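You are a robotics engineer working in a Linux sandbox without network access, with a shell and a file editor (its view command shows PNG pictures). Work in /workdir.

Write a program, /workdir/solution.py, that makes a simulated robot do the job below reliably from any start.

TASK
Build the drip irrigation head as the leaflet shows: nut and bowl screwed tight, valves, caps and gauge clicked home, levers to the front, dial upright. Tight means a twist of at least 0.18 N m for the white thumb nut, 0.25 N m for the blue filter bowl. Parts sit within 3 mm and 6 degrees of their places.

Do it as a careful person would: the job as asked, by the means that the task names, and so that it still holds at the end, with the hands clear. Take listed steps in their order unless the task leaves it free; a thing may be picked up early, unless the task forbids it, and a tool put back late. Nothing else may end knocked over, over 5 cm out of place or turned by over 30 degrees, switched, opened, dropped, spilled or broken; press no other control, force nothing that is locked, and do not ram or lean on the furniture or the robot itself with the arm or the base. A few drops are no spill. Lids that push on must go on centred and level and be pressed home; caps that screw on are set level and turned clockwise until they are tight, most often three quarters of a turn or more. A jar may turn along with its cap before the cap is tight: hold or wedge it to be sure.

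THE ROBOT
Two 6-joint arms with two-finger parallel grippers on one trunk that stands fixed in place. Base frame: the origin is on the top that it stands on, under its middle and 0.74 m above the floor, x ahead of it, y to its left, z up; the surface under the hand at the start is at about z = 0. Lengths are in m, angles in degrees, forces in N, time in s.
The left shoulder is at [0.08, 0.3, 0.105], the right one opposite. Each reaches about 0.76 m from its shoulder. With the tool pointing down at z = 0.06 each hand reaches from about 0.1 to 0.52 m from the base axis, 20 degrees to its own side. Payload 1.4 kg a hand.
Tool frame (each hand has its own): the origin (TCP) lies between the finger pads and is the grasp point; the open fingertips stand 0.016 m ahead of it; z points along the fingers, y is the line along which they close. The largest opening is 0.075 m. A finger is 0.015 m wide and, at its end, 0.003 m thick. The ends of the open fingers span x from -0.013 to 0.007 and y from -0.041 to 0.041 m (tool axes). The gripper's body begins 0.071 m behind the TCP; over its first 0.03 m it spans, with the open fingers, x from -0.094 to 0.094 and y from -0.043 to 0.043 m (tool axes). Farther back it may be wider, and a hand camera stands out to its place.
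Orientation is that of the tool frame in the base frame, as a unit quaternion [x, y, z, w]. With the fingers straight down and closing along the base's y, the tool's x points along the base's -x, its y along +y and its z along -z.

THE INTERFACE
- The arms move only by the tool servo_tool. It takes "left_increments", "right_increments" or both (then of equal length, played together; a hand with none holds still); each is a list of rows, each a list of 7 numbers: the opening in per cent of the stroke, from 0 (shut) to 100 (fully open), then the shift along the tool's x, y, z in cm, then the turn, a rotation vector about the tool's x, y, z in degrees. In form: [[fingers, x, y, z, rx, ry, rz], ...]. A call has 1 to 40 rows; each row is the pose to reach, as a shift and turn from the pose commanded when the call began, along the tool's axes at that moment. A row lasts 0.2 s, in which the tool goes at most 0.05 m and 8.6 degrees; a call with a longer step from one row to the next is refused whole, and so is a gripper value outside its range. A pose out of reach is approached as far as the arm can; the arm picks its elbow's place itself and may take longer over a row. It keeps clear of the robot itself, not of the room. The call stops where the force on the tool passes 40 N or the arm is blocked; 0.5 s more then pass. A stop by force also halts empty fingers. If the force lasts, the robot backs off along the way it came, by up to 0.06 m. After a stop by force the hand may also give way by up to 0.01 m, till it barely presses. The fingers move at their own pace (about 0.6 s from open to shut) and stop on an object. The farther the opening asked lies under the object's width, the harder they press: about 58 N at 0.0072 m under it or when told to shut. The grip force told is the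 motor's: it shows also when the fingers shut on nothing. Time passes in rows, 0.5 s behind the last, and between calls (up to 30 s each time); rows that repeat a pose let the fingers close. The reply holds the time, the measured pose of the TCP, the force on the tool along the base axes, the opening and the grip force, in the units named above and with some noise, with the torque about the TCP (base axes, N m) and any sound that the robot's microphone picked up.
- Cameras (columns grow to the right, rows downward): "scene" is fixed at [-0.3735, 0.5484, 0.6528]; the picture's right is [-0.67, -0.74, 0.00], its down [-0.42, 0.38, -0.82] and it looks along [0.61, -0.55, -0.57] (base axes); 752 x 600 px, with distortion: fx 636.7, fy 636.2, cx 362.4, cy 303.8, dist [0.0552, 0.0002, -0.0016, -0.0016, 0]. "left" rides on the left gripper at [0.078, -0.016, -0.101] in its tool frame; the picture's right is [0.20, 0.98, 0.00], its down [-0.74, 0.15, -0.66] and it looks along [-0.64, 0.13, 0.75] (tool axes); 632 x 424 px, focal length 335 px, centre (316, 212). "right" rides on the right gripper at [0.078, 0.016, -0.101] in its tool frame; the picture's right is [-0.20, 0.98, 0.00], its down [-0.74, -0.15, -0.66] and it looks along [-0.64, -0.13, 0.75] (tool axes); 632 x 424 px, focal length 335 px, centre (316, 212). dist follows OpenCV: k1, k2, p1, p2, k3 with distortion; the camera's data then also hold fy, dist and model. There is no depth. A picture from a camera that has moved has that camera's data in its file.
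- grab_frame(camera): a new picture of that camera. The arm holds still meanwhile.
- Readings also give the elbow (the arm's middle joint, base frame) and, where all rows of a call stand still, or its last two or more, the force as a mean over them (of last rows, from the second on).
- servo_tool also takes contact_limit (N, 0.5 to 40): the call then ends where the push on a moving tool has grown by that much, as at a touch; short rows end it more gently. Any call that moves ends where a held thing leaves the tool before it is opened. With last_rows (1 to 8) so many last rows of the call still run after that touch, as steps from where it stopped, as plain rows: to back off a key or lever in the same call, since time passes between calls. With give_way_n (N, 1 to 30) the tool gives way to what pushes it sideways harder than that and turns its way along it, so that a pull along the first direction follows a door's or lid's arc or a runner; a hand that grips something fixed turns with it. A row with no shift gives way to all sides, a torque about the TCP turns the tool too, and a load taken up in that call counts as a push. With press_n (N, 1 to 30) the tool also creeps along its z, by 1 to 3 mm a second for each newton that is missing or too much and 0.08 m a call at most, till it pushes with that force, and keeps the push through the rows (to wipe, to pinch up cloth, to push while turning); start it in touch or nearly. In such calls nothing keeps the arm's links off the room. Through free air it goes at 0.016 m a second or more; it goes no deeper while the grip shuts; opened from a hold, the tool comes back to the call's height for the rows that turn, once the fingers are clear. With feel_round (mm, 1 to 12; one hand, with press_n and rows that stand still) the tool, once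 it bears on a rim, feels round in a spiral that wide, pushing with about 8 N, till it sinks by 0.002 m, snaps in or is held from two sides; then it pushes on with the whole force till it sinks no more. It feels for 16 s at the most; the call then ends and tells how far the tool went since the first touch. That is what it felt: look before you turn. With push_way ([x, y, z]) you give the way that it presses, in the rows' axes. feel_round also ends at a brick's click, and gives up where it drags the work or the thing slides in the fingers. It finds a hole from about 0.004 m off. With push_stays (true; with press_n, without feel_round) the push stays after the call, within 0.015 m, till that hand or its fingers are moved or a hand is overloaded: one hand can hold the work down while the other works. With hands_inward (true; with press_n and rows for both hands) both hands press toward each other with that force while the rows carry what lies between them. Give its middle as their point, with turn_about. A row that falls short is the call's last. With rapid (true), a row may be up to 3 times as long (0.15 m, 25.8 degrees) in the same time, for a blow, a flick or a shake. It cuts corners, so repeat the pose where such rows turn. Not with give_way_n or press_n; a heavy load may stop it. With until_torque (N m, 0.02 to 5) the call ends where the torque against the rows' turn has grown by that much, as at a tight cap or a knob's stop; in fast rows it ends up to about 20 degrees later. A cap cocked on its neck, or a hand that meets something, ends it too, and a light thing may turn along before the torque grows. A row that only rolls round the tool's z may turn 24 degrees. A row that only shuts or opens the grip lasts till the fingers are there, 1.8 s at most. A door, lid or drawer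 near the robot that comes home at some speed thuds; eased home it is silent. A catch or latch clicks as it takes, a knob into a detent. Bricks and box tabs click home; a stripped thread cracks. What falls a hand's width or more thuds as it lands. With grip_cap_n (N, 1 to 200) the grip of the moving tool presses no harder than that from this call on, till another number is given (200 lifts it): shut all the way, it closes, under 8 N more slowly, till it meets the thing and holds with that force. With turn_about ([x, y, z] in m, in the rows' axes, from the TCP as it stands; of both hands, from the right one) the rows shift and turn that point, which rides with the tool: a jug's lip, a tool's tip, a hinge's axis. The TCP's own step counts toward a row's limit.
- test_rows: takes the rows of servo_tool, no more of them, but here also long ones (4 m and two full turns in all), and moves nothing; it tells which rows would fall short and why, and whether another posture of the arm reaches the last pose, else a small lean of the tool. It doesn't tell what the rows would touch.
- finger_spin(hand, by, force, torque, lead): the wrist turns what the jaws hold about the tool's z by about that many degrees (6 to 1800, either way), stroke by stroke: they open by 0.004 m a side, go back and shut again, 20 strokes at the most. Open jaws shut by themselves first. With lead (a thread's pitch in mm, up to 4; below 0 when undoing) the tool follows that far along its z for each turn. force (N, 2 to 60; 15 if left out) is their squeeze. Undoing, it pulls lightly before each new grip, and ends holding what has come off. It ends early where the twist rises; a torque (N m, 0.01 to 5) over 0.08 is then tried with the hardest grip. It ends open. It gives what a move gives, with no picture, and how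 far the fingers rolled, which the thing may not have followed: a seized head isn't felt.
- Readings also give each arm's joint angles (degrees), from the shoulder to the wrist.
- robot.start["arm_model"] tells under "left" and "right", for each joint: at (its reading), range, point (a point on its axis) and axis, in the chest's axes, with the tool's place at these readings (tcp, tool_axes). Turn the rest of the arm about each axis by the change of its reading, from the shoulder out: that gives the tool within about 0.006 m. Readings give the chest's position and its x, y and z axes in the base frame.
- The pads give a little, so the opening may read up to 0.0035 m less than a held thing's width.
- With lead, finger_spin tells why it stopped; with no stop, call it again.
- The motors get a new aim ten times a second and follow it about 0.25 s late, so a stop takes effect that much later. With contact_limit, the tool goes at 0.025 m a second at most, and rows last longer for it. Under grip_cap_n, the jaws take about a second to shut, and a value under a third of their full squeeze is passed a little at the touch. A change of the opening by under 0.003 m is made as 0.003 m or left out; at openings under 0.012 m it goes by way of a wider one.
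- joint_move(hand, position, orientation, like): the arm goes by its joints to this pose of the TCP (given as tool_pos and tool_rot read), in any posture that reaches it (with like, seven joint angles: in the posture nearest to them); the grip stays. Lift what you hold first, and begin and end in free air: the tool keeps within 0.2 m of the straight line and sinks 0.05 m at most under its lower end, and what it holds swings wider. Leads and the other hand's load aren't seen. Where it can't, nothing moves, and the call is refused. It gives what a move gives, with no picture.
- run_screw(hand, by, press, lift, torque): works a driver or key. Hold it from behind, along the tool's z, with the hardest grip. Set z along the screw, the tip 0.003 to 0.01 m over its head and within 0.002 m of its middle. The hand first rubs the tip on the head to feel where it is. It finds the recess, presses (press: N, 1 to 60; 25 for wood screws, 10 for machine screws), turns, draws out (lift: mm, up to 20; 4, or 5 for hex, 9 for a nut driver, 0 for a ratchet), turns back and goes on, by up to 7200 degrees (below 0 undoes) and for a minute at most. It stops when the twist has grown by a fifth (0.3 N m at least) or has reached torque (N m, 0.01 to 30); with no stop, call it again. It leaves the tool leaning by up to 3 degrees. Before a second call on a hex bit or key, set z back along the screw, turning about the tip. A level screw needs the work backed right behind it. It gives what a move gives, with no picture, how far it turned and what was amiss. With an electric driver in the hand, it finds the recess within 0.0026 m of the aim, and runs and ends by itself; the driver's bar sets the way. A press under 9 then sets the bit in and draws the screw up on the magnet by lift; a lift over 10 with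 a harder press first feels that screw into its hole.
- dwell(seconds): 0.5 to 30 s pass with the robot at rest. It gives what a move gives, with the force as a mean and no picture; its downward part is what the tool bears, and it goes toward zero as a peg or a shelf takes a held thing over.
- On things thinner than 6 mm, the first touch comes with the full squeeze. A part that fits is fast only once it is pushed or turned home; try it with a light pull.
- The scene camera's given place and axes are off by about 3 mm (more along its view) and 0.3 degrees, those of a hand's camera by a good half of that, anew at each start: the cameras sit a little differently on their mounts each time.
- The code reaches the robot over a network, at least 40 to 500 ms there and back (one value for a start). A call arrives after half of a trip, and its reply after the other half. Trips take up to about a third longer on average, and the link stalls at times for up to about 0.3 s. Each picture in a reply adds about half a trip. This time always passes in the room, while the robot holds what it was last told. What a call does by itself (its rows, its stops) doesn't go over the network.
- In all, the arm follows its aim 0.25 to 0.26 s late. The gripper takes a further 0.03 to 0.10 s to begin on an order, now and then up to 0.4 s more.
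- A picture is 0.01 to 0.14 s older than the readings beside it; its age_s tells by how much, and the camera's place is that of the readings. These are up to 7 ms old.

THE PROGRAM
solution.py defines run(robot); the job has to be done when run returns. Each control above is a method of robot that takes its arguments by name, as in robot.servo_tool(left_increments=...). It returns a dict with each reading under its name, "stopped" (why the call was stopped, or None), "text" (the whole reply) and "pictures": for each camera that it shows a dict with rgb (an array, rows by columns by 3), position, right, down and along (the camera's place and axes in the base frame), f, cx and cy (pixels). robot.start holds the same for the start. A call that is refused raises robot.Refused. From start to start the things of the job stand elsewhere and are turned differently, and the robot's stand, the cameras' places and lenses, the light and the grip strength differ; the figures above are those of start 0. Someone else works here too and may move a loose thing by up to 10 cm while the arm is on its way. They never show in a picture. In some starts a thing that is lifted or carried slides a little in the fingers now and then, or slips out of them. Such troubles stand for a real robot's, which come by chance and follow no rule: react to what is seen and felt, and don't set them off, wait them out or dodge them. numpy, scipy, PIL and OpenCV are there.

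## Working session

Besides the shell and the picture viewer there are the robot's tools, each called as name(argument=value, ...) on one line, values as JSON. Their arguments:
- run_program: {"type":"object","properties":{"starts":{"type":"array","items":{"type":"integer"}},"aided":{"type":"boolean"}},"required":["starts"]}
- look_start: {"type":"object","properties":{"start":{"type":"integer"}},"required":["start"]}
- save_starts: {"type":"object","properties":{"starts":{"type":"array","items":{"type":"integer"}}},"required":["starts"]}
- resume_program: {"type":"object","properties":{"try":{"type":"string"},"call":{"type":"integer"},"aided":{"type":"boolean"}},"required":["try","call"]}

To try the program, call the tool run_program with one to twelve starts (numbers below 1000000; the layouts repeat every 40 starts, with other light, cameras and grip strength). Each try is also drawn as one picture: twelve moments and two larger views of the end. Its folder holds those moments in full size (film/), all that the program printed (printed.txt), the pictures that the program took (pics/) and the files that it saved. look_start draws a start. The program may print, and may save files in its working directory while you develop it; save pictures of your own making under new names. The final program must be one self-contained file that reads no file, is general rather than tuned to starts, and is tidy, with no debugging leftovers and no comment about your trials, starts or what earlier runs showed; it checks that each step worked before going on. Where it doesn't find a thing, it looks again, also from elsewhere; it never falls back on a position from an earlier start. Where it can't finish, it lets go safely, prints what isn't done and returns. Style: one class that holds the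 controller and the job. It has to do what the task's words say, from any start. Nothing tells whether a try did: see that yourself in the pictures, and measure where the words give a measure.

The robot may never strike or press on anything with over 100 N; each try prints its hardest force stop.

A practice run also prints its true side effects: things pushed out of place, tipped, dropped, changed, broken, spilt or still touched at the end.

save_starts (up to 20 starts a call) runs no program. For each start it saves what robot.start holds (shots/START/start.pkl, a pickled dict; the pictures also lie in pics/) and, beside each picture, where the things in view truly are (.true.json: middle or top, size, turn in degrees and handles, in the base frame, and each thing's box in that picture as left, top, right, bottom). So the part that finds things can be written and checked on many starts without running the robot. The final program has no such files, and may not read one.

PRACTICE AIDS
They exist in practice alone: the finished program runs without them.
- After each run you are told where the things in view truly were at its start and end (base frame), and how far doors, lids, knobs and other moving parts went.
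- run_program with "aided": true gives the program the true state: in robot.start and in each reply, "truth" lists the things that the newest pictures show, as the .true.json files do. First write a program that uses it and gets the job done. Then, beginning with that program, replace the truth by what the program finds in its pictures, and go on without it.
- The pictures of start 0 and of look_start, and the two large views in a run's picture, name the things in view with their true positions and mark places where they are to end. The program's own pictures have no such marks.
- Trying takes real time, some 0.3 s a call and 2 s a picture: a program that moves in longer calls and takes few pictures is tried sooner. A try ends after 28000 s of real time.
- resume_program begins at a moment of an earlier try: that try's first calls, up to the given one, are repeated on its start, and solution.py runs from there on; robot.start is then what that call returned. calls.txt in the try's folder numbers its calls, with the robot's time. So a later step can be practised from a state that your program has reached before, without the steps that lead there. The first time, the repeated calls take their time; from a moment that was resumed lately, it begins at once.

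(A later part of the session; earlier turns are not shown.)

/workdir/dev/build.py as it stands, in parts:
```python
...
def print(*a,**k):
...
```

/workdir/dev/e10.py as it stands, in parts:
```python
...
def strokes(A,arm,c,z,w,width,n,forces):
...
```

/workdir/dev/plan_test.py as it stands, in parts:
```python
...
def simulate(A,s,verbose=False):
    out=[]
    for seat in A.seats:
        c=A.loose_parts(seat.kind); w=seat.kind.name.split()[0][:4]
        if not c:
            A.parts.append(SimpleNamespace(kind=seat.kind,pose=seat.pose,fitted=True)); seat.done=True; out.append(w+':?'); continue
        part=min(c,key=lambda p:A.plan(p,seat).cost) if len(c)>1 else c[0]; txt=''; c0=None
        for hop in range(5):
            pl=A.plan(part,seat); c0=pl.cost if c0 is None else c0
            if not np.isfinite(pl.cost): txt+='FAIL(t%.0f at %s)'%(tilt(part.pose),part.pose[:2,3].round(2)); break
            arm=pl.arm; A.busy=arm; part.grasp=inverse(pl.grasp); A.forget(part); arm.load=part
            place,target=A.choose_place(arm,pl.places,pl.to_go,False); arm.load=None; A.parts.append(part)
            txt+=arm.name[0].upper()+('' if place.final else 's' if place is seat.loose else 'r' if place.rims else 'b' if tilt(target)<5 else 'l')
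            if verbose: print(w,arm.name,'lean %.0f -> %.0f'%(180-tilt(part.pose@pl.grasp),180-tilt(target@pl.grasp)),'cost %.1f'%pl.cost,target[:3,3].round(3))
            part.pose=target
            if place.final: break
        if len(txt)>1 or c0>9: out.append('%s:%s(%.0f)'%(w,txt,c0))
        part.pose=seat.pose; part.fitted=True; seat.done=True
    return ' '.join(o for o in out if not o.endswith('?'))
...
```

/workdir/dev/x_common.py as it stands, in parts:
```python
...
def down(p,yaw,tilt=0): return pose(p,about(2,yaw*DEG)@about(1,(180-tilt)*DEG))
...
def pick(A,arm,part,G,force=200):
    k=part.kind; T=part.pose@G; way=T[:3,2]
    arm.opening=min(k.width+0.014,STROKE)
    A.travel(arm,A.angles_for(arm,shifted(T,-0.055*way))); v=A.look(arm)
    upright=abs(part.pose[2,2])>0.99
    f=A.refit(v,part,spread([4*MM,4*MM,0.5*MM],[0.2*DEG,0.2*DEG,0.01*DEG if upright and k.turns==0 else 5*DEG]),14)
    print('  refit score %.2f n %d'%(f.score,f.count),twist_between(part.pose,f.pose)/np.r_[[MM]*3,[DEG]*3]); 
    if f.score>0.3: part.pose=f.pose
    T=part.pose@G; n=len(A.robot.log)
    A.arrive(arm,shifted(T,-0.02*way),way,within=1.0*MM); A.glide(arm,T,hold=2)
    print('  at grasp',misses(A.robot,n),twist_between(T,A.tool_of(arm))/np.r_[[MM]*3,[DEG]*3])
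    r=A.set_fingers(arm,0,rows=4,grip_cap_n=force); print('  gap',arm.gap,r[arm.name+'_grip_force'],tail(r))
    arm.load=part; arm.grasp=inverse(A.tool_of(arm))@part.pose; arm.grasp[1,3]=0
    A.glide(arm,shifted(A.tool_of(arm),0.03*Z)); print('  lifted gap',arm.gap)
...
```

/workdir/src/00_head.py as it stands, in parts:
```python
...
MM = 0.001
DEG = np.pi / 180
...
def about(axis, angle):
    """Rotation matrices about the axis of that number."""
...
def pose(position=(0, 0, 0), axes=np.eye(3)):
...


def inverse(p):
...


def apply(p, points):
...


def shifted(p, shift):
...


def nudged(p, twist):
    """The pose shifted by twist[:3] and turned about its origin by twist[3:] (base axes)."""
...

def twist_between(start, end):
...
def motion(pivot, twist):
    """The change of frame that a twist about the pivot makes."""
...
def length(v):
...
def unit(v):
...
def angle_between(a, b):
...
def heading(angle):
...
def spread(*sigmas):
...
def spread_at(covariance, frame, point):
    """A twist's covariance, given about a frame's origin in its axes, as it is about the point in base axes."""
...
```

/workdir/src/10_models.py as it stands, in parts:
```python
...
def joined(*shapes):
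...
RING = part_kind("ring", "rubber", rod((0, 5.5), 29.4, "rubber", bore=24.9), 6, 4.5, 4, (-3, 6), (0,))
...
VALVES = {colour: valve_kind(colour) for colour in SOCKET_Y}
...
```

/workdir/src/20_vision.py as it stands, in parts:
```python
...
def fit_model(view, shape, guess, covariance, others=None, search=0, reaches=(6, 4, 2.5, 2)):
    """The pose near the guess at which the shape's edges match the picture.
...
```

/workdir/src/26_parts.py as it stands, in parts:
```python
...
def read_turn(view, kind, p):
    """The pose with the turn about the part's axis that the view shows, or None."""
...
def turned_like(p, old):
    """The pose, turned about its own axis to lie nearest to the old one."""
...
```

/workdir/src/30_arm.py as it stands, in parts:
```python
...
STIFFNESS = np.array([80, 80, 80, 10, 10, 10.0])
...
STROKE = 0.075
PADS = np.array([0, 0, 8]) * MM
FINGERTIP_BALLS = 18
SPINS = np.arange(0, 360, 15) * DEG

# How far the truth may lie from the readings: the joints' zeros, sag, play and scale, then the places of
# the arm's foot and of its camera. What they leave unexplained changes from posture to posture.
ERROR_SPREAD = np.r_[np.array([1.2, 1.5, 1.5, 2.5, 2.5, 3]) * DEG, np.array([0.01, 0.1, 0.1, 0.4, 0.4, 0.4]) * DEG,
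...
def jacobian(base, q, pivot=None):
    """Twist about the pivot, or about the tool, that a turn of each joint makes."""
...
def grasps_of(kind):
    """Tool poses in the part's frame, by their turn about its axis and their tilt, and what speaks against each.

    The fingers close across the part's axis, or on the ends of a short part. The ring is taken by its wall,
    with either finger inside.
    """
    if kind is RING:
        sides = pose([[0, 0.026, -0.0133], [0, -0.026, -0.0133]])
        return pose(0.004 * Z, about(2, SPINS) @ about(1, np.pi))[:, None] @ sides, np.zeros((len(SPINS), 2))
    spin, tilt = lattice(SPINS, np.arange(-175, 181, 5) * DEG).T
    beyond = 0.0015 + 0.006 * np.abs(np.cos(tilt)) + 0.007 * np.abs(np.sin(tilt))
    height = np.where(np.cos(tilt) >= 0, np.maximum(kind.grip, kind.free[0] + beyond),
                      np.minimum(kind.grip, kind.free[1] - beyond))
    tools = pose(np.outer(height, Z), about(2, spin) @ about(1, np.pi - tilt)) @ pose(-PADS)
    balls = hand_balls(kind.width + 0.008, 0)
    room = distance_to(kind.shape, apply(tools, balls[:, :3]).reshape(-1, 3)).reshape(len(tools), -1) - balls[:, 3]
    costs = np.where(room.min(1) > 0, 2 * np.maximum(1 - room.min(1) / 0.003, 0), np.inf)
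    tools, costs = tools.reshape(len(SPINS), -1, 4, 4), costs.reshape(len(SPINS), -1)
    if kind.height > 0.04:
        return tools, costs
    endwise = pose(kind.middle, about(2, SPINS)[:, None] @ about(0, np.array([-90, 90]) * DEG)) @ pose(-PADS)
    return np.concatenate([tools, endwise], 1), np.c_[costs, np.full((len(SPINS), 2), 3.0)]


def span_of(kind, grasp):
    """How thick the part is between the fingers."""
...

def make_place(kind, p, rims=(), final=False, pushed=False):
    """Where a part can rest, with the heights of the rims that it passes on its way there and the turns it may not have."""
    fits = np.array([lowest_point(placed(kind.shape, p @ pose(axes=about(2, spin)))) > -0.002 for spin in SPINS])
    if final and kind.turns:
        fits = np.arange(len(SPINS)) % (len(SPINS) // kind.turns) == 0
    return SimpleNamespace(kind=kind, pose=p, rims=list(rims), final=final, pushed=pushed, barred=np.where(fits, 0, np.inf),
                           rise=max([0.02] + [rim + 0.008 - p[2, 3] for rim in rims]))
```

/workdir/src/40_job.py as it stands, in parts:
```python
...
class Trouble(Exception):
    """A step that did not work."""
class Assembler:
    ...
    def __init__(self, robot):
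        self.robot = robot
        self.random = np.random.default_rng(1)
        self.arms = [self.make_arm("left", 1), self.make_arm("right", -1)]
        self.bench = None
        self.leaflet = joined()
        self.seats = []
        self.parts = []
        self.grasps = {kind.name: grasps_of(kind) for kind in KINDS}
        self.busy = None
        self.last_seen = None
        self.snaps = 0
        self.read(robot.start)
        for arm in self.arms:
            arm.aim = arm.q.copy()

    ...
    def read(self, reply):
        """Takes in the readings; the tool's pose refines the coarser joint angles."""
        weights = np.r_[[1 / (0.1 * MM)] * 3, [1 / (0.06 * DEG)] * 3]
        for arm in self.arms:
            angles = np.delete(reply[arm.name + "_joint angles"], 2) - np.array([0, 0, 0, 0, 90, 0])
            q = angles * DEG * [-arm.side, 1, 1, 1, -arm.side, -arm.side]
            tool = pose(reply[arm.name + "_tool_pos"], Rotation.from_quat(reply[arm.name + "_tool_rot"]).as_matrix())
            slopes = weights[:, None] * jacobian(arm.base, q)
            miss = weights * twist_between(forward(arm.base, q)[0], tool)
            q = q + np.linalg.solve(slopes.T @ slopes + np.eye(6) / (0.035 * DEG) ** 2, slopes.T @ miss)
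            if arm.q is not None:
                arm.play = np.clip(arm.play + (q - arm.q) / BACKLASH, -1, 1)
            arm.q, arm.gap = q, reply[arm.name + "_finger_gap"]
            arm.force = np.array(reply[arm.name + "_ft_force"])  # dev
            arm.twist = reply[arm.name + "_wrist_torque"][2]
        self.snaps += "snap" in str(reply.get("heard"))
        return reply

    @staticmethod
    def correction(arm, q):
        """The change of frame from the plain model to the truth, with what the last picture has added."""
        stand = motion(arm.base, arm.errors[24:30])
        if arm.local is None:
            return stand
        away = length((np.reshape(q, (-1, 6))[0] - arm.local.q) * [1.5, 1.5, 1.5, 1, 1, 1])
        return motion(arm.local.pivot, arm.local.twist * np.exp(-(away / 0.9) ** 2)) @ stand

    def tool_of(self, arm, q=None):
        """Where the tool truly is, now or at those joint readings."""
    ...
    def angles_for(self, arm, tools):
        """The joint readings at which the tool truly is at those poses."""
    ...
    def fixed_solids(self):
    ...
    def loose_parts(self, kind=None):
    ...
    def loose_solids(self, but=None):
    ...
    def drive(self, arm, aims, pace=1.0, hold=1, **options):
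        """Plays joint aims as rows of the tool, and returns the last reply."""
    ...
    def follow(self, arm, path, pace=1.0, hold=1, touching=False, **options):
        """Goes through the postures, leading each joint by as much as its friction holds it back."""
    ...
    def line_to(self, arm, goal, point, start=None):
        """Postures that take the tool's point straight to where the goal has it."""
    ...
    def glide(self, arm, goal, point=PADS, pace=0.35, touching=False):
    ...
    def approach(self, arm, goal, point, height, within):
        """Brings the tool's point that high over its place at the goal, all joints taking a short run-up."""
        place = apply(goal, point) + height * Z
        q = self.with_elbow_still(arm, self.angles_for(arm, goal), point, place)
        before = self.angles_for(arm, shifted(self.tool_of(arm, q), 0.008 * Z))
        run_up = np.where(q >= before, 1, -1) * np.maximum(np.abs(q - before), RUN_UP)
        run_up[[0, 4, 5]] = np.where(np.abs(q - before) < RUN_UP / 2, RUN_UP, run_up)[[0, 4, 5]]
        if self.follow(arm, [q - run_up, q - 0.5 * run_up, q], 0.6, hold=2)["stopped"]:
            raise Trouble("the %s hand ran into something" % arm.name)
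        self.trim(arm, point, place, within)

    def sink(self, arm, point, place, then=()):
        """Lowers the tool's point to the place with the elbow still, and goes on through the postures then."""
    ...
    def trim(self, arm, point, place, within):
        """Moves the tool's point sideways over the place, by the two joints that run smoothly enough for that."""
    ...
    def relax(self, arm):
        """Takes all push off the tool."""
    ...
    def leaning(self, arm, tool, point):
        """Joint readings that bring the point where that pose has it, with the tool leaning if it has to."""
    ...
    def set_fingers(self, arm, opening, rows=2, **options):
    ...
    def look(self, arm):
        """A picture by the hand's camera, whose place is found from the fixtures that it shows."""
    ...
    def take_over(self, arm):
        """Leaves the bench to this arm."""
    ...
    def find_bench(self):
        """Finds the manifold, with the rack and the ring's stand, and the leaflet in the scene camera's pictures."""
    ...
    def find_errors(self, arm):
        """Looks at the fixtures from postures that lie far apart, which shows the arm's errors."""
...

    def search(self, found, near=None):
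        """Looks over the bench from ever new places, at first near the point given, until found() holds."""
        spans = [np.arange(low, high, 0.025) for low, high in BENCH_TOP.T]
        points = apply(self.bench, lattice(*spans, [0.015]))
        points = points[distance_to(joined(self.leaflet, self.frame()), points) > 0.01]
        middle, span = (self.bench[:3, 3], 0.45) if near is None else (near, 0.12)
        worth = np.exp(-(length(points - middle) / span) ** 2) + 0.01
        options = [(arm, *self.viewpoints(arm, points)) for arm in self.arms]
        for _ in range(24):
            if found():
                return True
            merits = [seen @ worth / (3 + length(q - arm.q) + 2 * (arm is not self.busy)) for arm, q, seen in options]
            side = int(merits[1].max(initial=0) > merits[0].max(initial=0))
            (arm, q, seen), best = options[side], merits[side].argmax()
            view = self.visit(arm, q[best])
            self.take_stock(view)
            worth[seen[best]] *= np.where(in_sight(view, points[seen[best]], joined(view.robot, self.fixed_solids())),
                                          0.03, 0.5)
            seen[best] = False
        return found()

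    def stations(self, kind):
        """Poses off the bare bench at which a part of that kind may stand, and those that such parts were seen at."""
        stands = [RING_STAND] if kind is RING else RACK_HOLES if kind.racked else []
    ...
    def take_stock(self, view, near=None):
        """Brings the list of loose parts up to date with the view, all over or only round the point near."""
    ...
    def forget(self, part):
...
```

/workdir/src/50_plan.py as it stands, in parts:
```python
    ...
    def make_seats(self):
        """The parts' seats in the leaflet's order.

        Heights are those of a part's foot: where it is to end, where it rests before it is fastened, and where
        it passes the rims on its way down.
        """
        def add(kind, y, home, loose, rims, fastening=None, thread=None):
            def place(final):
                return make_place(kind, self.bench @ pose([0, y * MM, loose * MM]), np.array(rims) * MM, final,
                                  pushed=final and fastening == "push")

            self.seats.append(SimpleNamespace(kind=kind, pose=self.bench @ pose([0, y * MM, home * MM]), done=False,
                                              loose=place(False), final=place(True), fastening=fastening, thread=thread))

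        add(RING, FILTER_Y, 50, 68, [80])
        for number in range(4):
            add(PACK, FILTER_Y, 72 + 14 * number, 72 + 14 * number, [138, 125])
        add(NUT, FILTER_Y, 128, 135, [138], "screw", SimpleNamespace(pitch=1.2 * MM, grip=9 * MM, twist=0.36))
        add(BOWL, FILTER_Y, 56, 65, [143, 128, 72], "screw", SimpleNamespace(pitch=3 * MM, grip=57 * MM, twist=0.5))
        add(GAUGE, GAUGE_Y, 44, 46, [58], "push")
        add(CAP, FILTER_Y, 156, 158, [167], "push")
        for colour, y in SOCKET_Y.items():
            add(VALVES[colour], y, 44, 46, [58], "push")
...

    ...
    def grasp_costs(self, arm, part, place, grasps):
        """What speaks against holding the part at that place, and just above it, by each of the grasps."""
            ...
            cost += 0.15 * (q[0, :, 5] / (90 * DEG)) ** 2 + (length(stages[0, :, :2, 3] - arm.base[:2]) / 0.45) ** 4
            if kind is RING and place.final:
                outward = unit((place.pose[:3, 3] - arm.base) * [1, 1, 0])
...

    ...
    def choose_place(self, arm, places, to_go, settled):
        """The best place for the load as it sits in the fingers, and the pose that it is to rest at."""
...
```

```bash
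cd /workdir && cat dev/e9.py | cut -c1-260; for r in runs/018_start*; do echo $r; grep -A14 -m1 "PLAN ring\|ring" $r/dbg.txt | cut -c1-200 | head -24; done 2>/dev/null | head -75
```

```text
TIP=np.array([0,0,0.0133])
def ring_test(A,robot):
    arms=A.arms[:1]; calibrate_arms(A,arms=arms); arm=arms[0]
    part=named(A,RING); home=part.pose; at=lambda z: A.bench@pose([0,FILTER_Y*MM,z]); seat=at(0.049)
    show=lambda w,r: print(w,where(A,arm,seat),'gap',arm.gap,arm.force,tru(r,'ring'),tail(r))
    G=np.array([pose([0,0,0.004],about(2,a)@about(1,np.pi))@pose(-TIP+[0,s*0.026,0]) for s in (-1,1) for a in AZ])
    c1=A.grasp_costs(arm,part,shifted(home,0.003*Z),G,((0,0),(0,0.05)),0.02).reshape(2,24)
    c2=A.grasp_costs(arm,part,at(0.14),G,((0,0),),0.005).reshape(2,24)
    c3=A.grasp_costs(arm,part,at(0.08),G,((0,0),),0.005).reshape(2,24); print(c2.min(1),c3.min(1))
    if not np.isfinite(c2.min()): c2=np.array([[-room_in_joints(q) for q in A.angles_for(arm,at(0.1)@G)]]).reshape(2,24)
    s=np.argmin(c1.min(1)+c2.min(1)); G1=G[24*s+c1[s].argmin()]; G2=G[24*s+c2[s].argmin()]
    T=home@G1; arm.opening=0.022; n=len(robot.log)
    A.travel(arm,A.angles_for(arm,shifted(T,0.05*Z))); A.look(arm); A.arrive(arm,shifted(T,0.008*Z),-Z); A.look(arm); print(misses(robot,n))
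    A.glide(arm,shifted(T,-0.002*Z),hold=2,touching=True)
    A.set_fingers(arm,0,rows=4,grip_cap_n=200)
    arm.load=part; arm.grasp=inverse(G1)
    A.glide(arm,shifted(T,0.03*Z),hold=2); A.fit_load(arm,A.look(arm)); print('gap',arm.gap)
    if arm.gap<0.002: return
    seat=seat@G2@inverse(G1); d=-(seat@G1)[:3,0]
    goal=lambda z,e=0,t=0: nudged(seat,np.r_[(z-0.049)*Z+e*d,t*DEG*np.cross(Z,d)])@inverse(arm.grasp)
    foot=lambda: arm.grasp[:3,3]
    A.travel(arm,A.leaning(arm,goal(0.158),foot())); A.fit_load(arm,A.look(arm))
    show('above',A.follow(arm,[A.leaning(arm,goal(z,0.003,8),foot()) for z in (0.14,0.12,0.10,0.088)],0.35,hold=2)); A.fit_load(arm,A.look(arm)); n=len(robot.log)
    A.arrive(arm,goal(0.079,0.003,8),-Z,foot(),0.5*MM); A.fit_load(arm,A.look(arm));  A.trim(arm,goal(0.079,0.003,8),-Z,foot(),0.5*MM); print(misses(robot,n),where(A,arm,seat))
    for a in ((0.068,0.003,8),(0.066,-0.003,7),(0.064,-0.004,0),(0.064,0,0)): show(a,A.glide(arm,goal(*a),hold=2,touching=True))
    A.fit_load(arm,A.look(arm)); print(where(A,arm,seat))
    A.drive(arm,[arm.q]); arm.way=np.zeros(6)
    show('open',A.set_fingers(arm,0.013,rows=3))
    show('away',A.glide(arm,shifted(A.tool_of(arm),0.04*Z),hold=2)); arm.load=None; A.look(arm)
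def lower(A,arm,goal,seat,hs,w):
    for h in hs:
        r=A.glide(arm,goal(h),hold=2,touching=True); print('  down',h,where(A,arm,seat),arm.force,tru(r,w,0.04),tail(r))
def strokes(A,arm,seat,w,width,n,force,start,span=100,step=20):
    """own strokes about the seat's axis; the hand holds the part on entry"""
    for k in range(n):
        T0=A.tool_of(arm); c=seat[:3,3]
        done=0
        while done<span:
            done+=step
            r=A.follow(arm,[A.angles_for(arm,shifted(motion(c,np.r_[0,0,0,0,0,-a*DEG])@T0,-0.004*Z)) for a in np.arange(done-step+5,done+1,5)],0.5,hold=2,touching=True)
            got=-turn_vector(A.tool_of(arm)[:3,:3]@T0[:3,:3].T)[2]/DEG
            lagt=np.linalg.solve(jacobian(arm.base,arm.q,c).T,(arm.aim-arm.q)*STIFFNESS)
            print('  turn',k,done,'got %.1f'%got,'z %.1f'%((A.tool_of(arm)[2,3])/MM),'Tz',r[arm.name+'_wrist_torque'][2],'lagT %.2f'%lagt[5],arm.force,'gap',arm.gap,tru(r,w,0.04),tail(r))
            if done-got>2.5 and step>2: step=2
            if done-got>start or r['stopped'] or 'crack' in r['text']: return
        A.drive(arm,[arm.q]); arm.way=np.zeros(6); A.set_fingers(arm,width+0.014,rows=3)
        T1=A.tool_of(arm); back=pose(np.r_[T0[:2,3],T1[2,3]],T0[:3,:3])
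        A.glide(arm,back,0.8,hold=2); A.set_fingers(arm,0,rows=4,grip_cap_n=force)
def first_azimuth(A,arm,seat,z,tilt=0,j6=-50):
    T=np.array([down(apply(seat,[0,0,z]),a,tilt)@pose(-PADS) for a in range(0,360,5)]); q=A.angles_for(arm,T)
    return T[np.argmin(np.abs(q[:,5]-j6*DEG))]
def screw_test(A,robot,own):
    arms=A.arms[:1]; calibrate_arms(A,arms=arms); arm=arms[0]
    at=lambda z: A.bench@pose([0,FILTER_Y*MM,z])
    for k in range(4):
        z=0.071+0.014*k
        if not [p for p in A.parts if p.kind is PACK and not p.fitted]: break
        part=named(A,PACK); arm,G,seat=direct(A,part,at(z),0.14-z,arms=arms); pick(A,arm,part,G,20)
        goal=hover(A,arm,seat,0.14-z); lower(A,arm,goal,seat,[h for h in (-0.016,) if h>z-0.14]+[z-0.14],'pack'); let_go(A,arm,max(0.02,0.15-z)); part.fitted=True; part.pose=seat
    part=named(A,NUT); arm,G,seat=direct(A,part,at(0.127),0.013,tilts=np.array([0.]),arms=arms)
    G0=seat@G; seat=first_azimuth(A,arm,seat,NUT.grip)@inverse(G)
    pick(A,arm,part,G,30)
    goal=hover(A,arm,seat,0.013); lower(A,arm,goal,seat,(-0.003,-0.008,-0.013),'nut'); A.fit_load(arm,A.look(arm)); print(where(A,arm,seat))
    if own: strokes(A,arm,seat,'nut',0.036,10,40,14)
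    else:
        for k in range(3):
            r=A.read(robot.finger_spin(hand=arm.name,by=720,force=15,torque=0.3,lead=2)); print('SPIN',r['t'],where(A,arm,seat),arm.q/DEG,arm.gap,tru(r,'nut'),tail(r))
            if r['stopped']: break
        A.resume_control(arm)
    arm.load=None; A.set_fingers(arm,0.05,rows=3); A.glide(arm,shifted(A.tool_of(arm),0.012*Z)); A.look(arm); tr(A,'nut')
def bowl_test(A,robot,own):
    arms=A.arms[:1]; calibrate_arms(A,arms=arms); arm=arms[0]
    at=lambda z: A.bench@pose([0,FILTER_Y*MM,z])
    part=named(A,BOWL); arm,G,seat=direct(A,part,at(0.058),0.145-0.058,arms=arms); pick(A,arm,part,G,200)
    goal=hover(A,arm,seat,0.145-0.058); lower(A,arm,goal,seat,(-0.03,-0.06),'bowl'); A.fit_load(arm,A.look(arm)); A.arrive(arm,goal(-0.07),-Z,arm.grasp[:3,3],0.4*MM); lower(A,arm,goal,seat,(-0.075,-0.08,-0.086),'bowl')
    let_go(A,arm,0.06); A.look(arm); tr(A,'bowl'); part.pose=shifted(seat,0.01*Z)
    T=first_azimuth(A,arm,seat,0.075); arm.opening=0.072
    A.travel(arm,A.leaning(arm,shifted(T,0.055*Z),PADS)); A.follow(arm,[A.leaning(arm,shifted(T,z*Z),PADS) for z in (0.04,0.025,0.012)],0.35); A.look(arm); A.arrive(arm,T,-Z)
    if own: A.set_fingers(arm,0,rows=4,grip_cap_n=40); strokes(A,arm,seat,'bowl',0.054,10,40,14)
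    else:
        for k in range(3):
            r=A.read(robot.finger_spin(hand=arm.name,by=720,force=20,torque=0.4,lead=3)); print('SPIN',r['t'],A.tool_of(arm)[:3,3]/MM,arm.q/DEG,arm.gap,tru(r,'bowl'),tail(r))
            if r['stopped']: break
        A.resume_control(arm)
    A.set_fingers(arm,0.072,rows=3); A.follow(arm,[A.leaning(arm,shifted(T,z*Z),PADS) for z in (0.012,0.025,0.04,0.06)],0.35); A.look(arm); tr(A,'bowl')
    t=[t for t in A.truth if 'bowl' in t['name']][0]; part.pose=at(t['foot_top_z'][0]-0.001); part.fitted=True; top=t['foot_top_z'][1]
    if [p for p in A.parts if p.kind is CAP]: push_test(A,named(A,CAP),at(top-0.011),0.01,arms,'cap')
def push_test(A,part,seat,entry,arms,w):
    arm,G,seat=direct(A,part,seat,entry,arms=arms); pick(A,arm,part,G)
    goal=hover(A,arm,seat,entry); lower(A,arm,goal,seat,(-0.004,-0.010),w); A.fit_load(arm,A.look(arm)); aim=arm.aim
    for F in (5,10,15,20,25,30,35):
        r=push(A,arm,aim,F); print('  push',F,where(A,arm,seat),arm.force,tru(r,w,0.05),tail(r),extra(r))
        if r['stopped'] or 'heard' in r['text']: break
    let_go(A,arm); part.fitted=True; part.pose=seat; A.look(arm); tr(A,w,0.05)
def go(robot):
    A=Assembler(robot); A.find_bench(); truth_parts(A,robot.start['truth']); s=start_no(robot)
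    if s in (0,3,5): ring_test(A,robot)
    if s in (13,2): screw_test(A,robot,s==2)
    if s in (9,7): bowl_test(A,robot,s==9)
    if s==1:
        arms=A.arms[1:]; calibrate_arms(A,arms=arms); at=lambda y,z: A.bench@pose([0,y*MM,z])
        push_test(A,named(A,GAUGE),at(GAUGE_Y,0.043),0.014,arms,'gauge')
        push_test(A,named(A,VALVES['green']),at(-176,0.043),0.014,arms,'green')
        push_test(A,named(A,HEAD),at(-176,0.098),0.013,arms,'head')
runs/018_start0
  load ring score 0.69 n 247 surprise 0.8 [-0.12 -0.68 -0.24 -0.62 -1.78  0.05]
gap 0.004
  look left score 0.67 n 451 reach 6 surprise 1.7 moved [ 0.7  0.3 -1.1 -0.1  0.1 -0.1]
  load ring score 0.71 n 244 surprise 0.3 [-0.05  0.17 -0.25 -0.25  0.47 -0.06]
above [ 2.67  0.36 39.38 -0.35  7.8   0.15] gap 0.004 [ 0.8 -0.1  1.7] [([0.274, 0.164, 0.093], -135.0, 8, [0.084, 0.101])] 
  look left score 0.59 n 688 reach 6 surprise 2.1 moved [ 1.3 -1.1  0.2 -0.2 -0.3 -0.2]
  load ring score 0.74 n 211 surprise 0.5 [ 0.46  0.37 -0.51 -0.09 -0.18  0.18]
  look left score 0.57 n 705 reach 6 surprise 0.7 moved [ 0.4 -0.1 -0.2 -0.1 -0.1  0. ]
  load ring score 0.71 n 188 surprise 0.1 [ 0.09  0.18 -0.12  0.09  0.04  0.04]
['0.7', '0.8', '0.2', '0.4'] [ 3.38 -0.05 28.33  0.08  8.1  -0.71]
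(0.068, 0.003, 8) [ 2.44 -0.3  19.15  0.03  8.47 -0.2 ] gap 0.004 [-0.7 -0.5  1.3] [([0.273, 0.165, 0.072], -135.0, 9, [0.063, 0.082])] 
(0.066, -0.003, 7) [ 0.25  0.81 17.82 -0.12  7.03  0.48] gap 0.004 [ 5.4 -0.5  3.3] [([0.27, 0.166, 0.071], -134.0, 8, [0.063, 0.08])] 
(0.064, -0.004, 0) [ 0.16  0.34 18.12 -0.51 -0.7   0.35] gap 0.004 [5.8 2.4 4.2] [([0.27, 0.166, 0.071], -135.0, 0, [0.068, 0.074])] 
(0.064, 0, 0) [-0.45  0.8  18.04 -0.34 -0.1  -0.35] gap 0.004 [-5.4  5.4  0.7] [([0.27, 0.166, 0.071], -135.0, 1, [0.068, 0.075])] 
  look left score 0.63 n 667 reach 6 surprise 2.2 moved [ 0.3 -0.1  0.5 -0.2  0.3  0. ]
runs/018_start1
runs/018_start13
runs/018_start5
  load ring score 0.69 n 244 surprise 0.6 [-0.34 -0.63  0.53 -0.65 -1.22 -0.05]
gap 0.0036
  look left score 0.66 n 351 reach 6 surprise 1.1 moved [ 0.5  0.7  0.  -0.1 -0.1  0.1]
  load ring score 0.65 n 243 surprise 0.2 [ 0.01  0.   -0.13 -0.34  0.46 -0.03]
above [ 3.13  2.73 39.63 -5.64  5.45  0.18] gap 0.0036 [ 1.3 -0.2  1.9] [([0.273, 0.118, 0.092], -77.0, 8, [0.083, 0.101])] 
  look left score 0.54 n 463 reach 6 surprise 0.9 moved [-0.1 -0.1 -0.7  0.1  0.   0. ]
  load ring score 0.64 n 211 surprise 0.2 [ 0.03 -0.08  0.11  0.24  0.01  0.01]
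  look left score 0.52 n 473 reach 6 surprise 0.8 moved [ 0.1  0.2  0.3  0.  -0.1 -0.2]
  load ring score 0.62 n 198 surprise 1.2 [ 0.21  0.29 -1.   -1.56 -0.84  0.12]
['1.2', '2.3', '0.6', '0.6', '0.2', '0.7', '0.1'] [ 2.19  2.16 28.69 -3.94  6.1  -0.28]
(0.068, 0.003, 8) [ 0.11  1.86 19.63 -5.79  5.8  -0.25] gap 0.0036 [ 2.9 -1.1  0.9] [([0.271, 0.117, 0.072], -76.0, 10, [0.062, 0.082])] 
(0.066, -0.003, 7) [-0.98  0.89 19.77 -4.81  4.73  0.07] gap 0.0036 [4.2 0.6 4. ] [([0.27, 0.116, 0.072], -76.0, 8, [0.063, 0.081])] 
(0.064, -0.004, 0) [-1.36 -0.43 19.8   0.18 -0.47 -0.19] gap 0.0036 [4.2 0.2 5. ] [([0.269, 0.115, 0.072], -77.0, 2, [0.068, 0.076])] 
(0.064, 0, 0) [-1.61 -0.58 19.8   0.02 -0.15 -0.22] gap 0.0036 [-0.4  0.3  7.4] [([0.269, 0.115, 0.072], -77.0, 2, [0.068, 0.076])] 
  look left score 0.58 n 463 reach 6 surprise 1.5 moved [ 0.5  0.2  0.1 -0.2  0.1  0.1]
runs/018_start9
```

```bash
cd /workdir && cat > src/60_do.py <<'E'

    # ------------------------------------------------------------ taking hold and letting go

    def choose_part(self, seat):
        """The part that is on its way to the seat already, or else the one that is easiest to get there."""
        def candidates():
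            return [part for part in self.loose_parts(seat.kind) if part.quality > 0.9]

        if any(part is seat.part for part in self.loose_parts(seat.kind)):
            return seat.part
        if not self.search(candidates, self.last_seen):
            raise Trouble("no %s is to be seen" % seat.kind.name)
        return min(candidates(), key=lambda part: self.plan(part, seat).cost)

    def reach_for(self, part, seat):
        """Brings a hand over the part for a close look, and returns the plan that holds after it."""
        plan = self.plan(part, seat)
        for _ in range(4):
            if not np.isfinite(plan.cost):
                self.forget(part)
                raise Trouble("the %s cannot be gripped where it lies" % seat.kind.name)
            arm, tool = plan.arm, part.pose @ plan.grasp
            self.take_over(arm)
            arm.opening, self.trying = opening_for(part.kind, plan.grasp), tool
            self.travel(arm, self.leaning(arm, drawn_back(tool), PADS))
            part.quality = min(part.quality, 1.0)
            self.take_stock(self.look(arm), part.pose[:3, 3])
            print("  seen %s q %.1f turn_known %s" % (part.kind.name, part.quality, part.turn_known), self.versus(part.kind, part.pose))  # dev
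            if part.kind is not seat.kind or part.quality <= 1.0:
                self.forget(part)
                raise Trouble("the %s is not where it was seen" % seat.kind.name)
            if part.kind.turns and part.pose[2, 2] > 0.9:
                self.search(lambda: part.turn_known, part.pose[:3, 3], 4)
            plan = self.plan(part, seat, settled=True)
            change = twist_between(drawn_back(part.pose @ plan.grasp), self.tool_of(arm))
            print("  plan %s %.1f lean %.0f change" % (plan.arm.name, plan.cost, angle_between((part.pose @ plan.grasp)[:3, 2], -Z) / DEG), change / UNITS)  # dev
            if np.isfinite(plan.cost) and plan.arm is arm and length(change[:3]) < 0.02 and length(change[3:]) < 40 * DEG:
                return plan
        raise Trouble("the %s does not stay in view" % seat.kind.name)

    def pick_up(self, part, plan):
        """Grips the part as planned and lifts it."""
        arm, kind, tool = plan.arm, part.kind, part.pose @ plan.grasp
        arm.opening, self.trying = opening_for(kind, plan.grasp), tool
        place = apply(tool, PADS)
        if kind is RING and part.pose[2, 3] < 0.006:
            place -= 0.004 * Z
        self.approach(arm, tool, PADS, 0.01 if kind is RING else 0.018, 1.0 * MM)
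        self.sink(arm, PADS, place - 0.002 * Z * (kind is RING))
        self.trim(arm, PADS, place, 1.5 * MM)
        print("  at grasp", twist_between(tool, self.tool_of(arm)) / UNITS)  # dev
        if apply(self.tool_of(arm), PADS)[2] > place[2] + 0.004:
            raise Trouble("the fingers stand on something at the %s" % kind.name)
        self.squeeze(arm, span_of(kind, plan.grasp), kind.squeeze, kind.name)
        tool = self.tool_of(arm)
        if kind is RING:
            tool = shifted(tool, (place - apply(tool, PADS))[2] * Z)
        self.forget(part)
        part.grasp = part.gripped = centred(kind, inverse(tool) @ part.pose)
        part.gap, part.plan, arm.load = arm.gap, plan, part
        self.glide(arm, shifted(tool, 0.03 * Z))

    def squeeze(self, arm, span, force, name):
        self.set_fingers(arm, 0, rows=5, grip_cap_n=force)
        if not max(span - 0.005, span / 3) < arm.gap < span + 0.003:
            raise Trouble("the fingers did not close on the %s (gap %.0f mm)" % (name, arm.gap / MM))

    def check_load(self, arm):
        """Looks how the load sits in the fingers: as it was gripped, unless it has clearly slid."""
        view, load = self.look(arm), arm.load
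        tool = self.tool_of(arm)
        others = joined(self.fixed_solids(), self.loose_solids(), view.robot, self.leaflet)

        def fitted(grasp, shift, pitch, search):
            guess = tool @ grasp
            doubt = spread_at(spread([shift * MM, 0.5 * MM, shift * MM], np.array([0.5, pitch, 0.5]) * DEG),
                              tool @ pose(PADS), guess[:3, 3])
            doubt[3:, 3:] += np.outer(guess[:3, 2], guess[:3, 2]) * (4 * DEG * (load.kind in VALVES.values())) ** 2
            return fit_model(view, load.kind.shape, guess, doubt, others, search)

        fit = fitted(load.gripped, 0.8, 1.2, 0)
        slid = max((fitted(motion(PADS, np.r_[0, 0, 0, 0, pitch * DEG, 0]) @ load.gripped, 4, 6, 20)
                    for pitch in ((0,) if fit.score > 0.6 else (0, -10, 10, -22, 22))), key=lambda fit: fit.score)
        print("  load %.2f %.1f" % (fit.score, fit.surprise), twist_between(load.gripped, inverse(tool) @ fit.pose) / UNITS, "slid %.2f" % slid.score, twist_between(load.gripped, inverse(tool) @ slid.pose) / UNITS, self.versus(load.kind, fit.pose))  # dev
        if slid.score > max(fit.score + 0.06, 0.35):
            fit, load.gripped = slid, inverse(tool) @ slid.pose
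        if fit.score > 0.3:
            turned = read_turn(view, load.kind, fit.pose)
            load.grasp = inverse(tool) @ (fit.pose if turned is None else turned)
            load.gripped = turned_like(load.gripped, load.grasp)

    def let_go(self, arm):
        """Opens the fingers and draws the hand back to where it has the part in view."""
        self.relax(arm)
        part, arm.load = arm.load, None
        part.pose, part.quality = self.tool_of(arm) @ part.grasp, 1.0
        self.parts.append(part)
        self.set_fingers(arm, opening_for(part.kind, inverse(part.grasp)) - 0.002, rows=3)
        self.draw_back(arm)

    def draw_back(self, arm):
        tool = self.tool_of(arm)
        path = self.line_to(arm, shifted(tool, 0.02 * Z), PADS)
        self.follow(arm, path + self.line_to(arm, drawn_back(tool), PADS, shifted(tool, 0.02 * Z)), 0.4, 2, touching=True)

    # ------------------------------------------------------------ bringing a part to a place

    def holding_at(self, arm, target, height=None):
        """The tool's pose with the load at the target, or with its foot at that height over it."""
        return shifted(target, 0 if height is None else (height - target[2, 3]) * Z) @ inverse(arm.load.grasp)

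    def foot_of(self, arm):
        return (self.tool_of(arm) @ arm.load.grasp)[:3, 3]

    def carry(self, arm):
        """Carries the load over the best place for it, and returns the place and the pose to rest at."""
        plan = arm.load.plan
        place, target = self.choose_place(arm, plan.places, plan.to_go, False)
        for _ in range(3):
            self.trying = self.holding_at(arm, target)
            height = 0.158 if place.final and place.kind is RING else target[2, 3] + place.rise + 0.006
            self.travel(arm, self.leaning(arm, self.holding_at(arm, target, height), arm.load.grasp[:3, 3]))
            self.check_load(arm)
            before, (place, target) = target, self.choose_place(arm, plan.places, plan.to_go, True)
            if length(target[:3, 3] - before[:3, 3]) < 0.002 and angle_between(self.trying[:3, 0], self.holding_at(arm, target)[:3, 0]) < 20 * DEG:
                return place, target
        raise Trouble("the %s does not sit still in the fingers" % arm.load.kind.name)

    def pass_rim(self, arm, target, rim, bottom, narrow):
        """Lowers the load's foot past a rim; where it stands on the rim, it lifts it and tries round about."""
        entry, depth = max(rim - 0.004, bottom), max(rim - 0.014, bottom - 0.002 * narrow)
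        for offset in SEEK:
            aim = shifted(target, offset)
            self.approach(arm, self.holding_at(arm, aim, entry), arm.load.grasp[:3, 3], rim + 0.004 - entry,
                          (0.6 if narrow else 1.5) * MM)
            if narrow or offset.any():
                self.check_load(arm)
                self.trim(arm, arm.load.grasp[:3, 3], aim[:3, 3], 0.4 * MM)
            foot, goal = arm.load.grasp[:3, 3], self.holding_at(arm, aim, entry)
            print("  over rim %.0f" % (rim / MM), twist_between(target, self.tool_of(arm) @ arm.load.grasp) / UNITS)  # dev
            self.sink(arm, foot, apply(goal, foot), self.line_to(arm, self.holding_at(arm, aim, depth), foot, goal))
            print("  sunk", twist_between(target, self.tool_of(arm) @ arm.load.grasp) / UNITS, arm.force, self.versus(arm.load.kind, target))  # dev
            if self.foot_of(arm)[2] < max((rim - 0.0025 + max(depth, bottom)) / 2, bottom + 0.002):
                return
            self.glide(arm, self.holding_at(arm, aim, rim + 0.007), foot, touching=True)
        raise Trouble("the %s does not go in" % arm.load.kind.name)

    def set_down(self, arm, place, target):
        """Lowers the load until it rests at the target."""
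        height = target[2, 3]
        for rim, following in zip(place.rims, place.rims[1:] + [None]):
            self.pass_rim(arm, target, rim, height if following is None else following + 0.005, following is None)
        foot = arm.load.grasp[:3, 3]
        if not place.rims:
            self.approach(arm, self.holding_at(arm, target), foot, 0.008, 1.5 * MM)
            self.sink(arm, foot, target[:3, 3] - 0.003 * Z)
        for press in (0.002, 0.006, 0.012):
            if self.foot_of(arm)[2] < height + 0.0015:
                return
            self.glide(arm, self.holding_at(arm, target, height - press), foot, touching=True)
        if self.foot_of(arm)[2] > height + 0.004:
            raise Trouble("the %s does not come down to its place" % arm.load.kind.name)

    def push_home(self, arm):
        """Pushes the load down, ever harder, until it clicks."""
        snaps, rest = self.snaps, arm.aim
        for force in range(8, 45, 4):
            lead = jacobian(arm.base, arm.q, self.foot_of(arm))[:3].T @ (-force * Z) / STIFFNESS
            stopped = self.drive(arm, [rest + lead], 0.25, hold=2)["stopped"]
            if stopped or self.snaps > snaps:
                break
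        print("  pushed", force, arm.force, self.foot_of(arm) / MM)  # dev
        self.drive(arm, [rest], 0.25)
        if self.snaps == snaps:
            raise Trouble("the %s did not click home" % arm.load.kind.name)

    def hook_ring(self, arm, target):
        """Leads the ring down the spindle, hooks one side over the neck and lays it level round it."""
        low = -self.holding_at(arm, target)[:3, 0]

        def goal(height, shift, tilt):
            return self.holding_at(arm, nudged(target, np.r_[shift * MM * low, tilt * DEG * np.cross(Z, low)]), height * MM)

        self.glide(arm, goal(90, 3, 8), arm.load.grasp[:3, 3])
        self.check_load(arm)
        self.approach(arm, goal(74, 3, 8), arm.load.grasp[:3, 3], 0.005, 0.6 * MM)
        self.check_load(arm)
        foot = arm.load.grasp[:3, 3]
        self.trim(arm, foot, apply(goal(79, 3, 8), foot), 0.5 * MM)
        for step in ((68, 3, 8), (66, -3, 7), (64, -4, 0), (64, 0, 0)):
            self.glide(arm, goal(*step), foot, touching=True)
            print("  hook", step, twist_between(target, self.tool_of(arm) @ arm.load.grasp) / UNITS, arm.force, self.versus(RING, target))  # dev
        if self.foot_of(arm)[2] > target[2, 3] + 0.003:
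            raise Trouble("the ring does not go over the neck")

    def drop_ring(self, arm, target):
        """Opens the fingers a little and rolls the hand away from the spindle, so that the ring slides down."""
        self.relax(arm)
        part, arm.load = arm.load, None
        part.pose, part.quality = target, 1.0
        self.parts.append(part)
        tool = self.tool_of(arm)
        tips = np.array([0, 0, 0.0133])
        axis = np.cross(Z, unit((tool[:3, 3] - target[:3, 3]) * [1, 1, 0]))
        self.set_fingers(arm, 0.013, rows=3)
        print("  opened", twist_between(tool, self.tool_of(arm)) / UNITS, self.versus(RING, target))  # dev
        self.glide(arm, motion(apply(tool, tips), np.r_[0, 0, 0, 8 * DEG * axis]) @ tool, tips, touching=True)
        print("  rolled", twist_between(tool, self.tool_of(arm)) / UNITS, self.versus(RING, target))  # dev
        self.draw_back(arm)

    # ------------------------------------------------------------ screwing

    def best_stroke(self, part, seat):
        """The arm that can turn the part farthest at a time, and its tool poses along that stroke."""
        tilts = np.array([0, 8, -8, 16, -16, 24, -24]) * DEG
        grasps = pose(seat.thread.grip * Z, about(2, -SPINS)[:, None] @ about(1, np.pi - tilts)) @ pose(-PADS)
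        place = make_place(part.kind, seat.loose.pose)
        place.rise, strokes = -0.005, []
        for arm in self.arms:
            costs = self.grasp_costs(arm, part, place, grasps)
            for first, tilt in np.argwhere(np.isfinite(costs)):
                spins = np.roll(np.arange(len(SPINS)), -first)
                spins = spins[:np.argmin(np.isfinite(costs[spins, tilt]))]
                merit = len(spins) - 0.25 * costs[spins, tilt].sum() - abs(tilts[tilt]) / (5 * DEG)
                if len(spins) > 3:
                    strokes.append((merit, arm, place.pose @ grasps[spins, tilt]))
        if not strokes:
            raise Trouble("neither hand can turn the %s" % part.kind.name)
        return max(strokes, key=lambda stroke: stroke[0])[1:]

    def screw_tight(self, part, seat):
        """Turns the part clockwise, stroke by stroke, until it takes clearly more twist than it has to hold."""
        kind, thread = part.kind, seat.thread
        arm, tools = self.best_stroke(part, seat)
        door = int(np.abs(self.angles_for(arm, tools)[:, 5]).argmin())
        travel = seat.loose.pose[2, 3] - seat.pose[2, 3]
        sunk = np.clip(seat.loose.pose[2, 3] - part.pose[2, 3], 0, travel)
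        opening, self.trying = min(kind.width + 0.015, STROKE), tools[door]
        self.take_over(arm)
        arm.opening = opening
        self.travel(arm, self.leaning(arm, shifted(tools[door], (kind.height - thread.grip + 0.02) * Z), PADS))
        self.look(arm)
        self.glide(arm, shifted(tools[door], -sunk * Z))
        print("  stroke", arm.name, len(tools), door, "lean %.0f" % (angle_between(tools[0, :3, 2], -Z) / DEG))  # dev
        at, twists, tight = door, [], False
        while not tight and sunk < travel + 4 * thread.pitch:
            stroke = shifted(tools, -min(sunk, travel) * Z)
            self.follow(arm, self.angles_for(arm, stroke[at::-1]), 0.9, hold=2)
            self.trim(arm, PADS, apply(stroke[0], PADS), 0.8 * MM)
            self.squeeze(arm, kind.width, np.interp((sunk - travel) / thread.pitch, (1, 2, 3), (22, 35, 58)), kind.name)
            for first in range(1, len(tools), 3):
                at = min(first + 2, len(tools) - 1)
                path = self.angles_for(arm, shifted(stroke[first:at + 1], -0.004 * Z))
                if self.follow(arm, path, 0.5, hold=2, touching=True)["stopped"]:
                    raise Trouble("the hand was stopped while it turned the %s" % kind.name)
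                twists.append(arm.twist)
                sunk += thread.pitch * (at + 1 - first) / len(SPINS)
                running = np.clip(np.median(twists), 0.05, 0.15)
                tight = len(twists) > 1 and min(twists[-2:]) > running + 1.4 * thread.twist
                if tight:
                    break
            print("  stroke sunk %.1f" % (sunk / MM), twists[-5:], twist_between(stroke[at], self.tool_of(arm)) / UNITS, self.versus(kind, seat.pose))  # dev
            self.relax(arm)
            self.set_fingers(arm, opening, rows=3)
        stroke = shifted(tools, -min(sunk, travel) * Z)
        self.follow(arm, self.angles_for(arm, stroke[np.linspace(at, door, abs(at - door) + 1, dtype=int)]), 0.9, hold=2)
        self.glide(arm, shifted(stroke[door], max(kind.height - thread.grip + 0.02, 0.05) * Z))
        part.pose = seat.pose
        if not tight:
            raise Trouble("the %s does not come tight" % kind.name)

    # ------------------------------------------------------------ the job

    def inspect(self, arm, part, seat):
        """Looks whether the part sits at its seat, and if so ticks the seat off."""
        view, kind = self.look(arm), part.kind
        home = turned_like(seat.pose, part.pose)
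        others = joined(self.fixed_solids(), self.loose_solids(but=part), view.robot, self.leaflet)
        doubt = spread(np.array([0.5, 0.5, 3]) * MM, np.array([2, 2, 5 if kind in VALVES.values() else 0.01]) * DEG)
        fit = max((fit_model(view, kind.shape, shifted(home, rise * Z), doubt, others) for rise in (0, 0.004, 0.008)),
                  key=lambda fit: fit.score)
        turned = read_turn(view, kind, fit.pose)
        found = fit.pose if turned is None else turned
        miss = twist_between(seat.pose, found)
        print("  inspect %s score %.2f n %d" % (kind.name, fit.score, fit.count), miss / UNITS, turned is not None, self.versus(kind, seat.pose))  # dev
        if fit.score < 0.35 or length(miss[:3]) > 0.003:
            self.take_stock(view, seat.pose[:3, 3])
            raise Trouble("the %s does not sit right" % kind.name)
        part.pose, part.fitted, seat.done = turned_like(seat.pose, found), True, True

    def advance(self, seat):
        """Takes a part one move nearer to being fitted at the seat."""
        arm = self.busy
        if arm.load is None:
            part = seat.part = self.choose_part(seat)
            if seat.thread and length((part.pose - seat.pose)[:2, 3]) < 0.004:
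                self.screw_tight(part, seat)
                return self.inspect(self.busy, part, seat)
            self.pick_up(part, self.reach_for(part, seat))
            arm = self.busy
        part = arm.load
        place, target = self.carry(arm)
        print("  to", "final" if place.final else "spare", target[:3, 3] / MM, "lean %.0f" % (angle_between(self.holding_at(arm, target)[:3, 2], -Z) / DEG))  # dev
        if place.final and part.kind is RING:
            self.hook_ring(arm, target)
            self.drop_ring(arm, target)
        else:
            self.set_down(arm, place, target)
            if place.pushed:
                self.push_home(arm)
            self.let_go(arm)
            part.pose = target
        if place.final and not seat.thread:
            self.inspect(arm, part, seat)

    def back_off(self):
        """After a trouble, lifts the hand clear and notes its pose as one to avoid."""
        arm = self.busy
        if self.trying is not None:
            self.failed.append(self.trying)
        self.trying = None
        if arm.load is None and arm.opening < 0.001:
            self.set_fingers(arm, max(arm.gap + 0.012, 0.02))
        if self.tool_of(arm)[2, 3] < 0.22:
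            self.draw_back(arm)

    def fill(self, seat):
        self.failed, self.last_seen = [], None
        for _ in range(14):
            try:
                self.advance(seat)
            except Trouble as trouble:
                print("trouble: %s" % trouble)
                self.back_off()
            if seat.done:
                return
        raise Trouble("the %s could not be fitted" % seat.kind.name)

    def prepare(self):
        self.find_bench()
        self.make_seats()
        for arm in self.arms:
            self.find_errors(arm)
        self.search(self.all_found)
E
python3 - <<'E'
p='/workdir/src/30_arm.py'; s=open(p).read()
s=s.replace('''def make_place(''','''def opening_for(kind, grasp):
    return 0.022 if kind is RING else min(span_of(kind, grasp) + 0.014, STROKE)


def centred(kind, held):
    """A part's pose in the tool frame once the closing fingers have lined it up."""
    if kind is RING:
        return held
    axis = held[:3, 2]
    endwise = abs(axis[1]) > 0.7
    aligned = unit(axis * ([0, 1, 0] if endwise else [1, 0, 1]))
    pinched = held[:3, 3] + axis * (kind.height / 2 if endwise else (PADS - held[:3, 3]) @ axis)
    return motion(pinched, np.r_[-pinched[1] * Y, np.cross(axis, aligned)]) @ held


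def drawn_back(tool):
    """The tool's pose a hand's width up and back, from where its camera sees the place that it was at."""
    return shifted(tool, 0.02 * Z + 0.038 * unit(Z - tool[:3, 2]))


def make_place(''')
s=s.replace('''SPINS = np.arange(0, 360, 15) * DEG
''','''SPINS = np.arange(0, 360, 15) * DEG
SEEK = np.vstack([np.zeros((2, 3)), 0.0018 * heading(np.arange(5) * 144 * DEG), 0.0036 * heading(np.arange(7) * 154 * DEG)])
UNITS = np.r_[[MM] * 3, [DEG] * 3]  # dev
''')
s=s.replace('''    tools, costs = tools.reshape(len(SPINS), -1, 4, 4), costs''','''    if kind in VALVES.values():
        costs += 1.5 * (1 + np.cos(spin) * -np.sign(np.cos(tilt) + 0.5))
    tools, costs = tools.reshape(len(SPINS), -1, 4, 4), costs''')
open(p,'w').write(s)
p='/workdir/src/40_job.py'; s=open(p).read()
s=s.replace('''        self.last_seen = None
''','''        self.last_seen = None
        self.trying = None
        self.failed = []
''',1)
s=s.replace('''    def search(self, found, near=None):
        """Looks over the bench from ever new places, at first near the point given, until found() holds."""
''','''    def search(self, found, near=None, looks=24):
        """Looks over the bench from ever new places, at first near the point given, until found() holds."""
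        if found():
            return True
''').replace('''        for _ in range(24):
            if found():
                return True
''','''        for _ in range(looks):
''').replace('''            seen[best] = False
        return found()
''','''            seen[best] = False
            if found():
                return True
        return False
''')
s=s.replace('''        if self.follow(arm, [q - run_up, q - 0.5 * run_up, q], 0.6, hold=2)["stopped"]:''','''        path = self.line_to(arm, self.tool_of(arm, q - run_up), point)[:-1] + [q - run_up, q - 0.5 * run_up, q]
        if self.follow(arm, path, 0.5, hold=2)["stopped"]:''')
s=s.replace('''        self.snaps += "snap" in str(reply.get("heard"))
''','''        self.snaps += "snap" in str(reply.get("heard"))
        self.truth = reply.get("truth")  # dev
''')
s=s.replace('''    @staticmethod
    def correction(arm, q):''','''    def versus(self, kind, p):  # dev
        return versus(self, kind, p)  # dev

    @staticmethod
    def correction(arm, q):''').replace('''        return versus(self, kind, p)  # dev

''','''        return versus(self, kind, p)  # dev
  # dev
''')
open(p,'w').write(s)
p='/workdir/src/50_plan.py'; s=open(p).read()
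s=s.replace("done=False,\n                                              loose=place(False), final=place(True), fastening=fastening, thread=thread))",
"done=False,\n                                              part=None, loose=place(False), final=place(True), fastening=fastening,\n                                              thread=thread))")
s=s.replace("twist=0.36","twist=0.18").replace("twist=0.5)","twist=0.25)")
s=s.replace('''            if kind is RING and place.final:''','''            for failed in self.failed:
                away = twist_between(failed, stages[0])
                cost += 3 * np.exp(-(length(away[:, :3]) / 0.025) ** 2 - (length(away[:, 3:]) / (20 * DEG)) ** 2)
            if kind is RING and place.final:''')
open(p,'w').write(s)
E
grep -n "kind in VALVES" src/*.py | cut -c1-80; python3 - <<'E'
import sys; sys.path.insert(0,'/workdir/dev')
from lib import *
G,own=grasps_of(VALVES['red']); print(G[0,35].round(2), own[::4,35], own[::4,53])
E
```

```text
src/30_arm.py:184:    if kind in VALVES.values():
src/60_do.py:78:            doubt[3:, 3:] += np.outer(guess[:3, 2], guess[:3, 2]
src/60_do.py:279:        doubt = spread(np.array([0.5, 0.5, 3]) * MM, np.array([
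[[-1.    0.    0.   -0.  ]
 [ 0.    1.    0.    0.  ]
 [-0.    0.   -1.    0.06]
 [ 0.    0.    0.    1.  ]] [0.   0.75 2.25 3.   2.25 0.75] [0.   0.95 2.25 3.   2.25 0.95]
```

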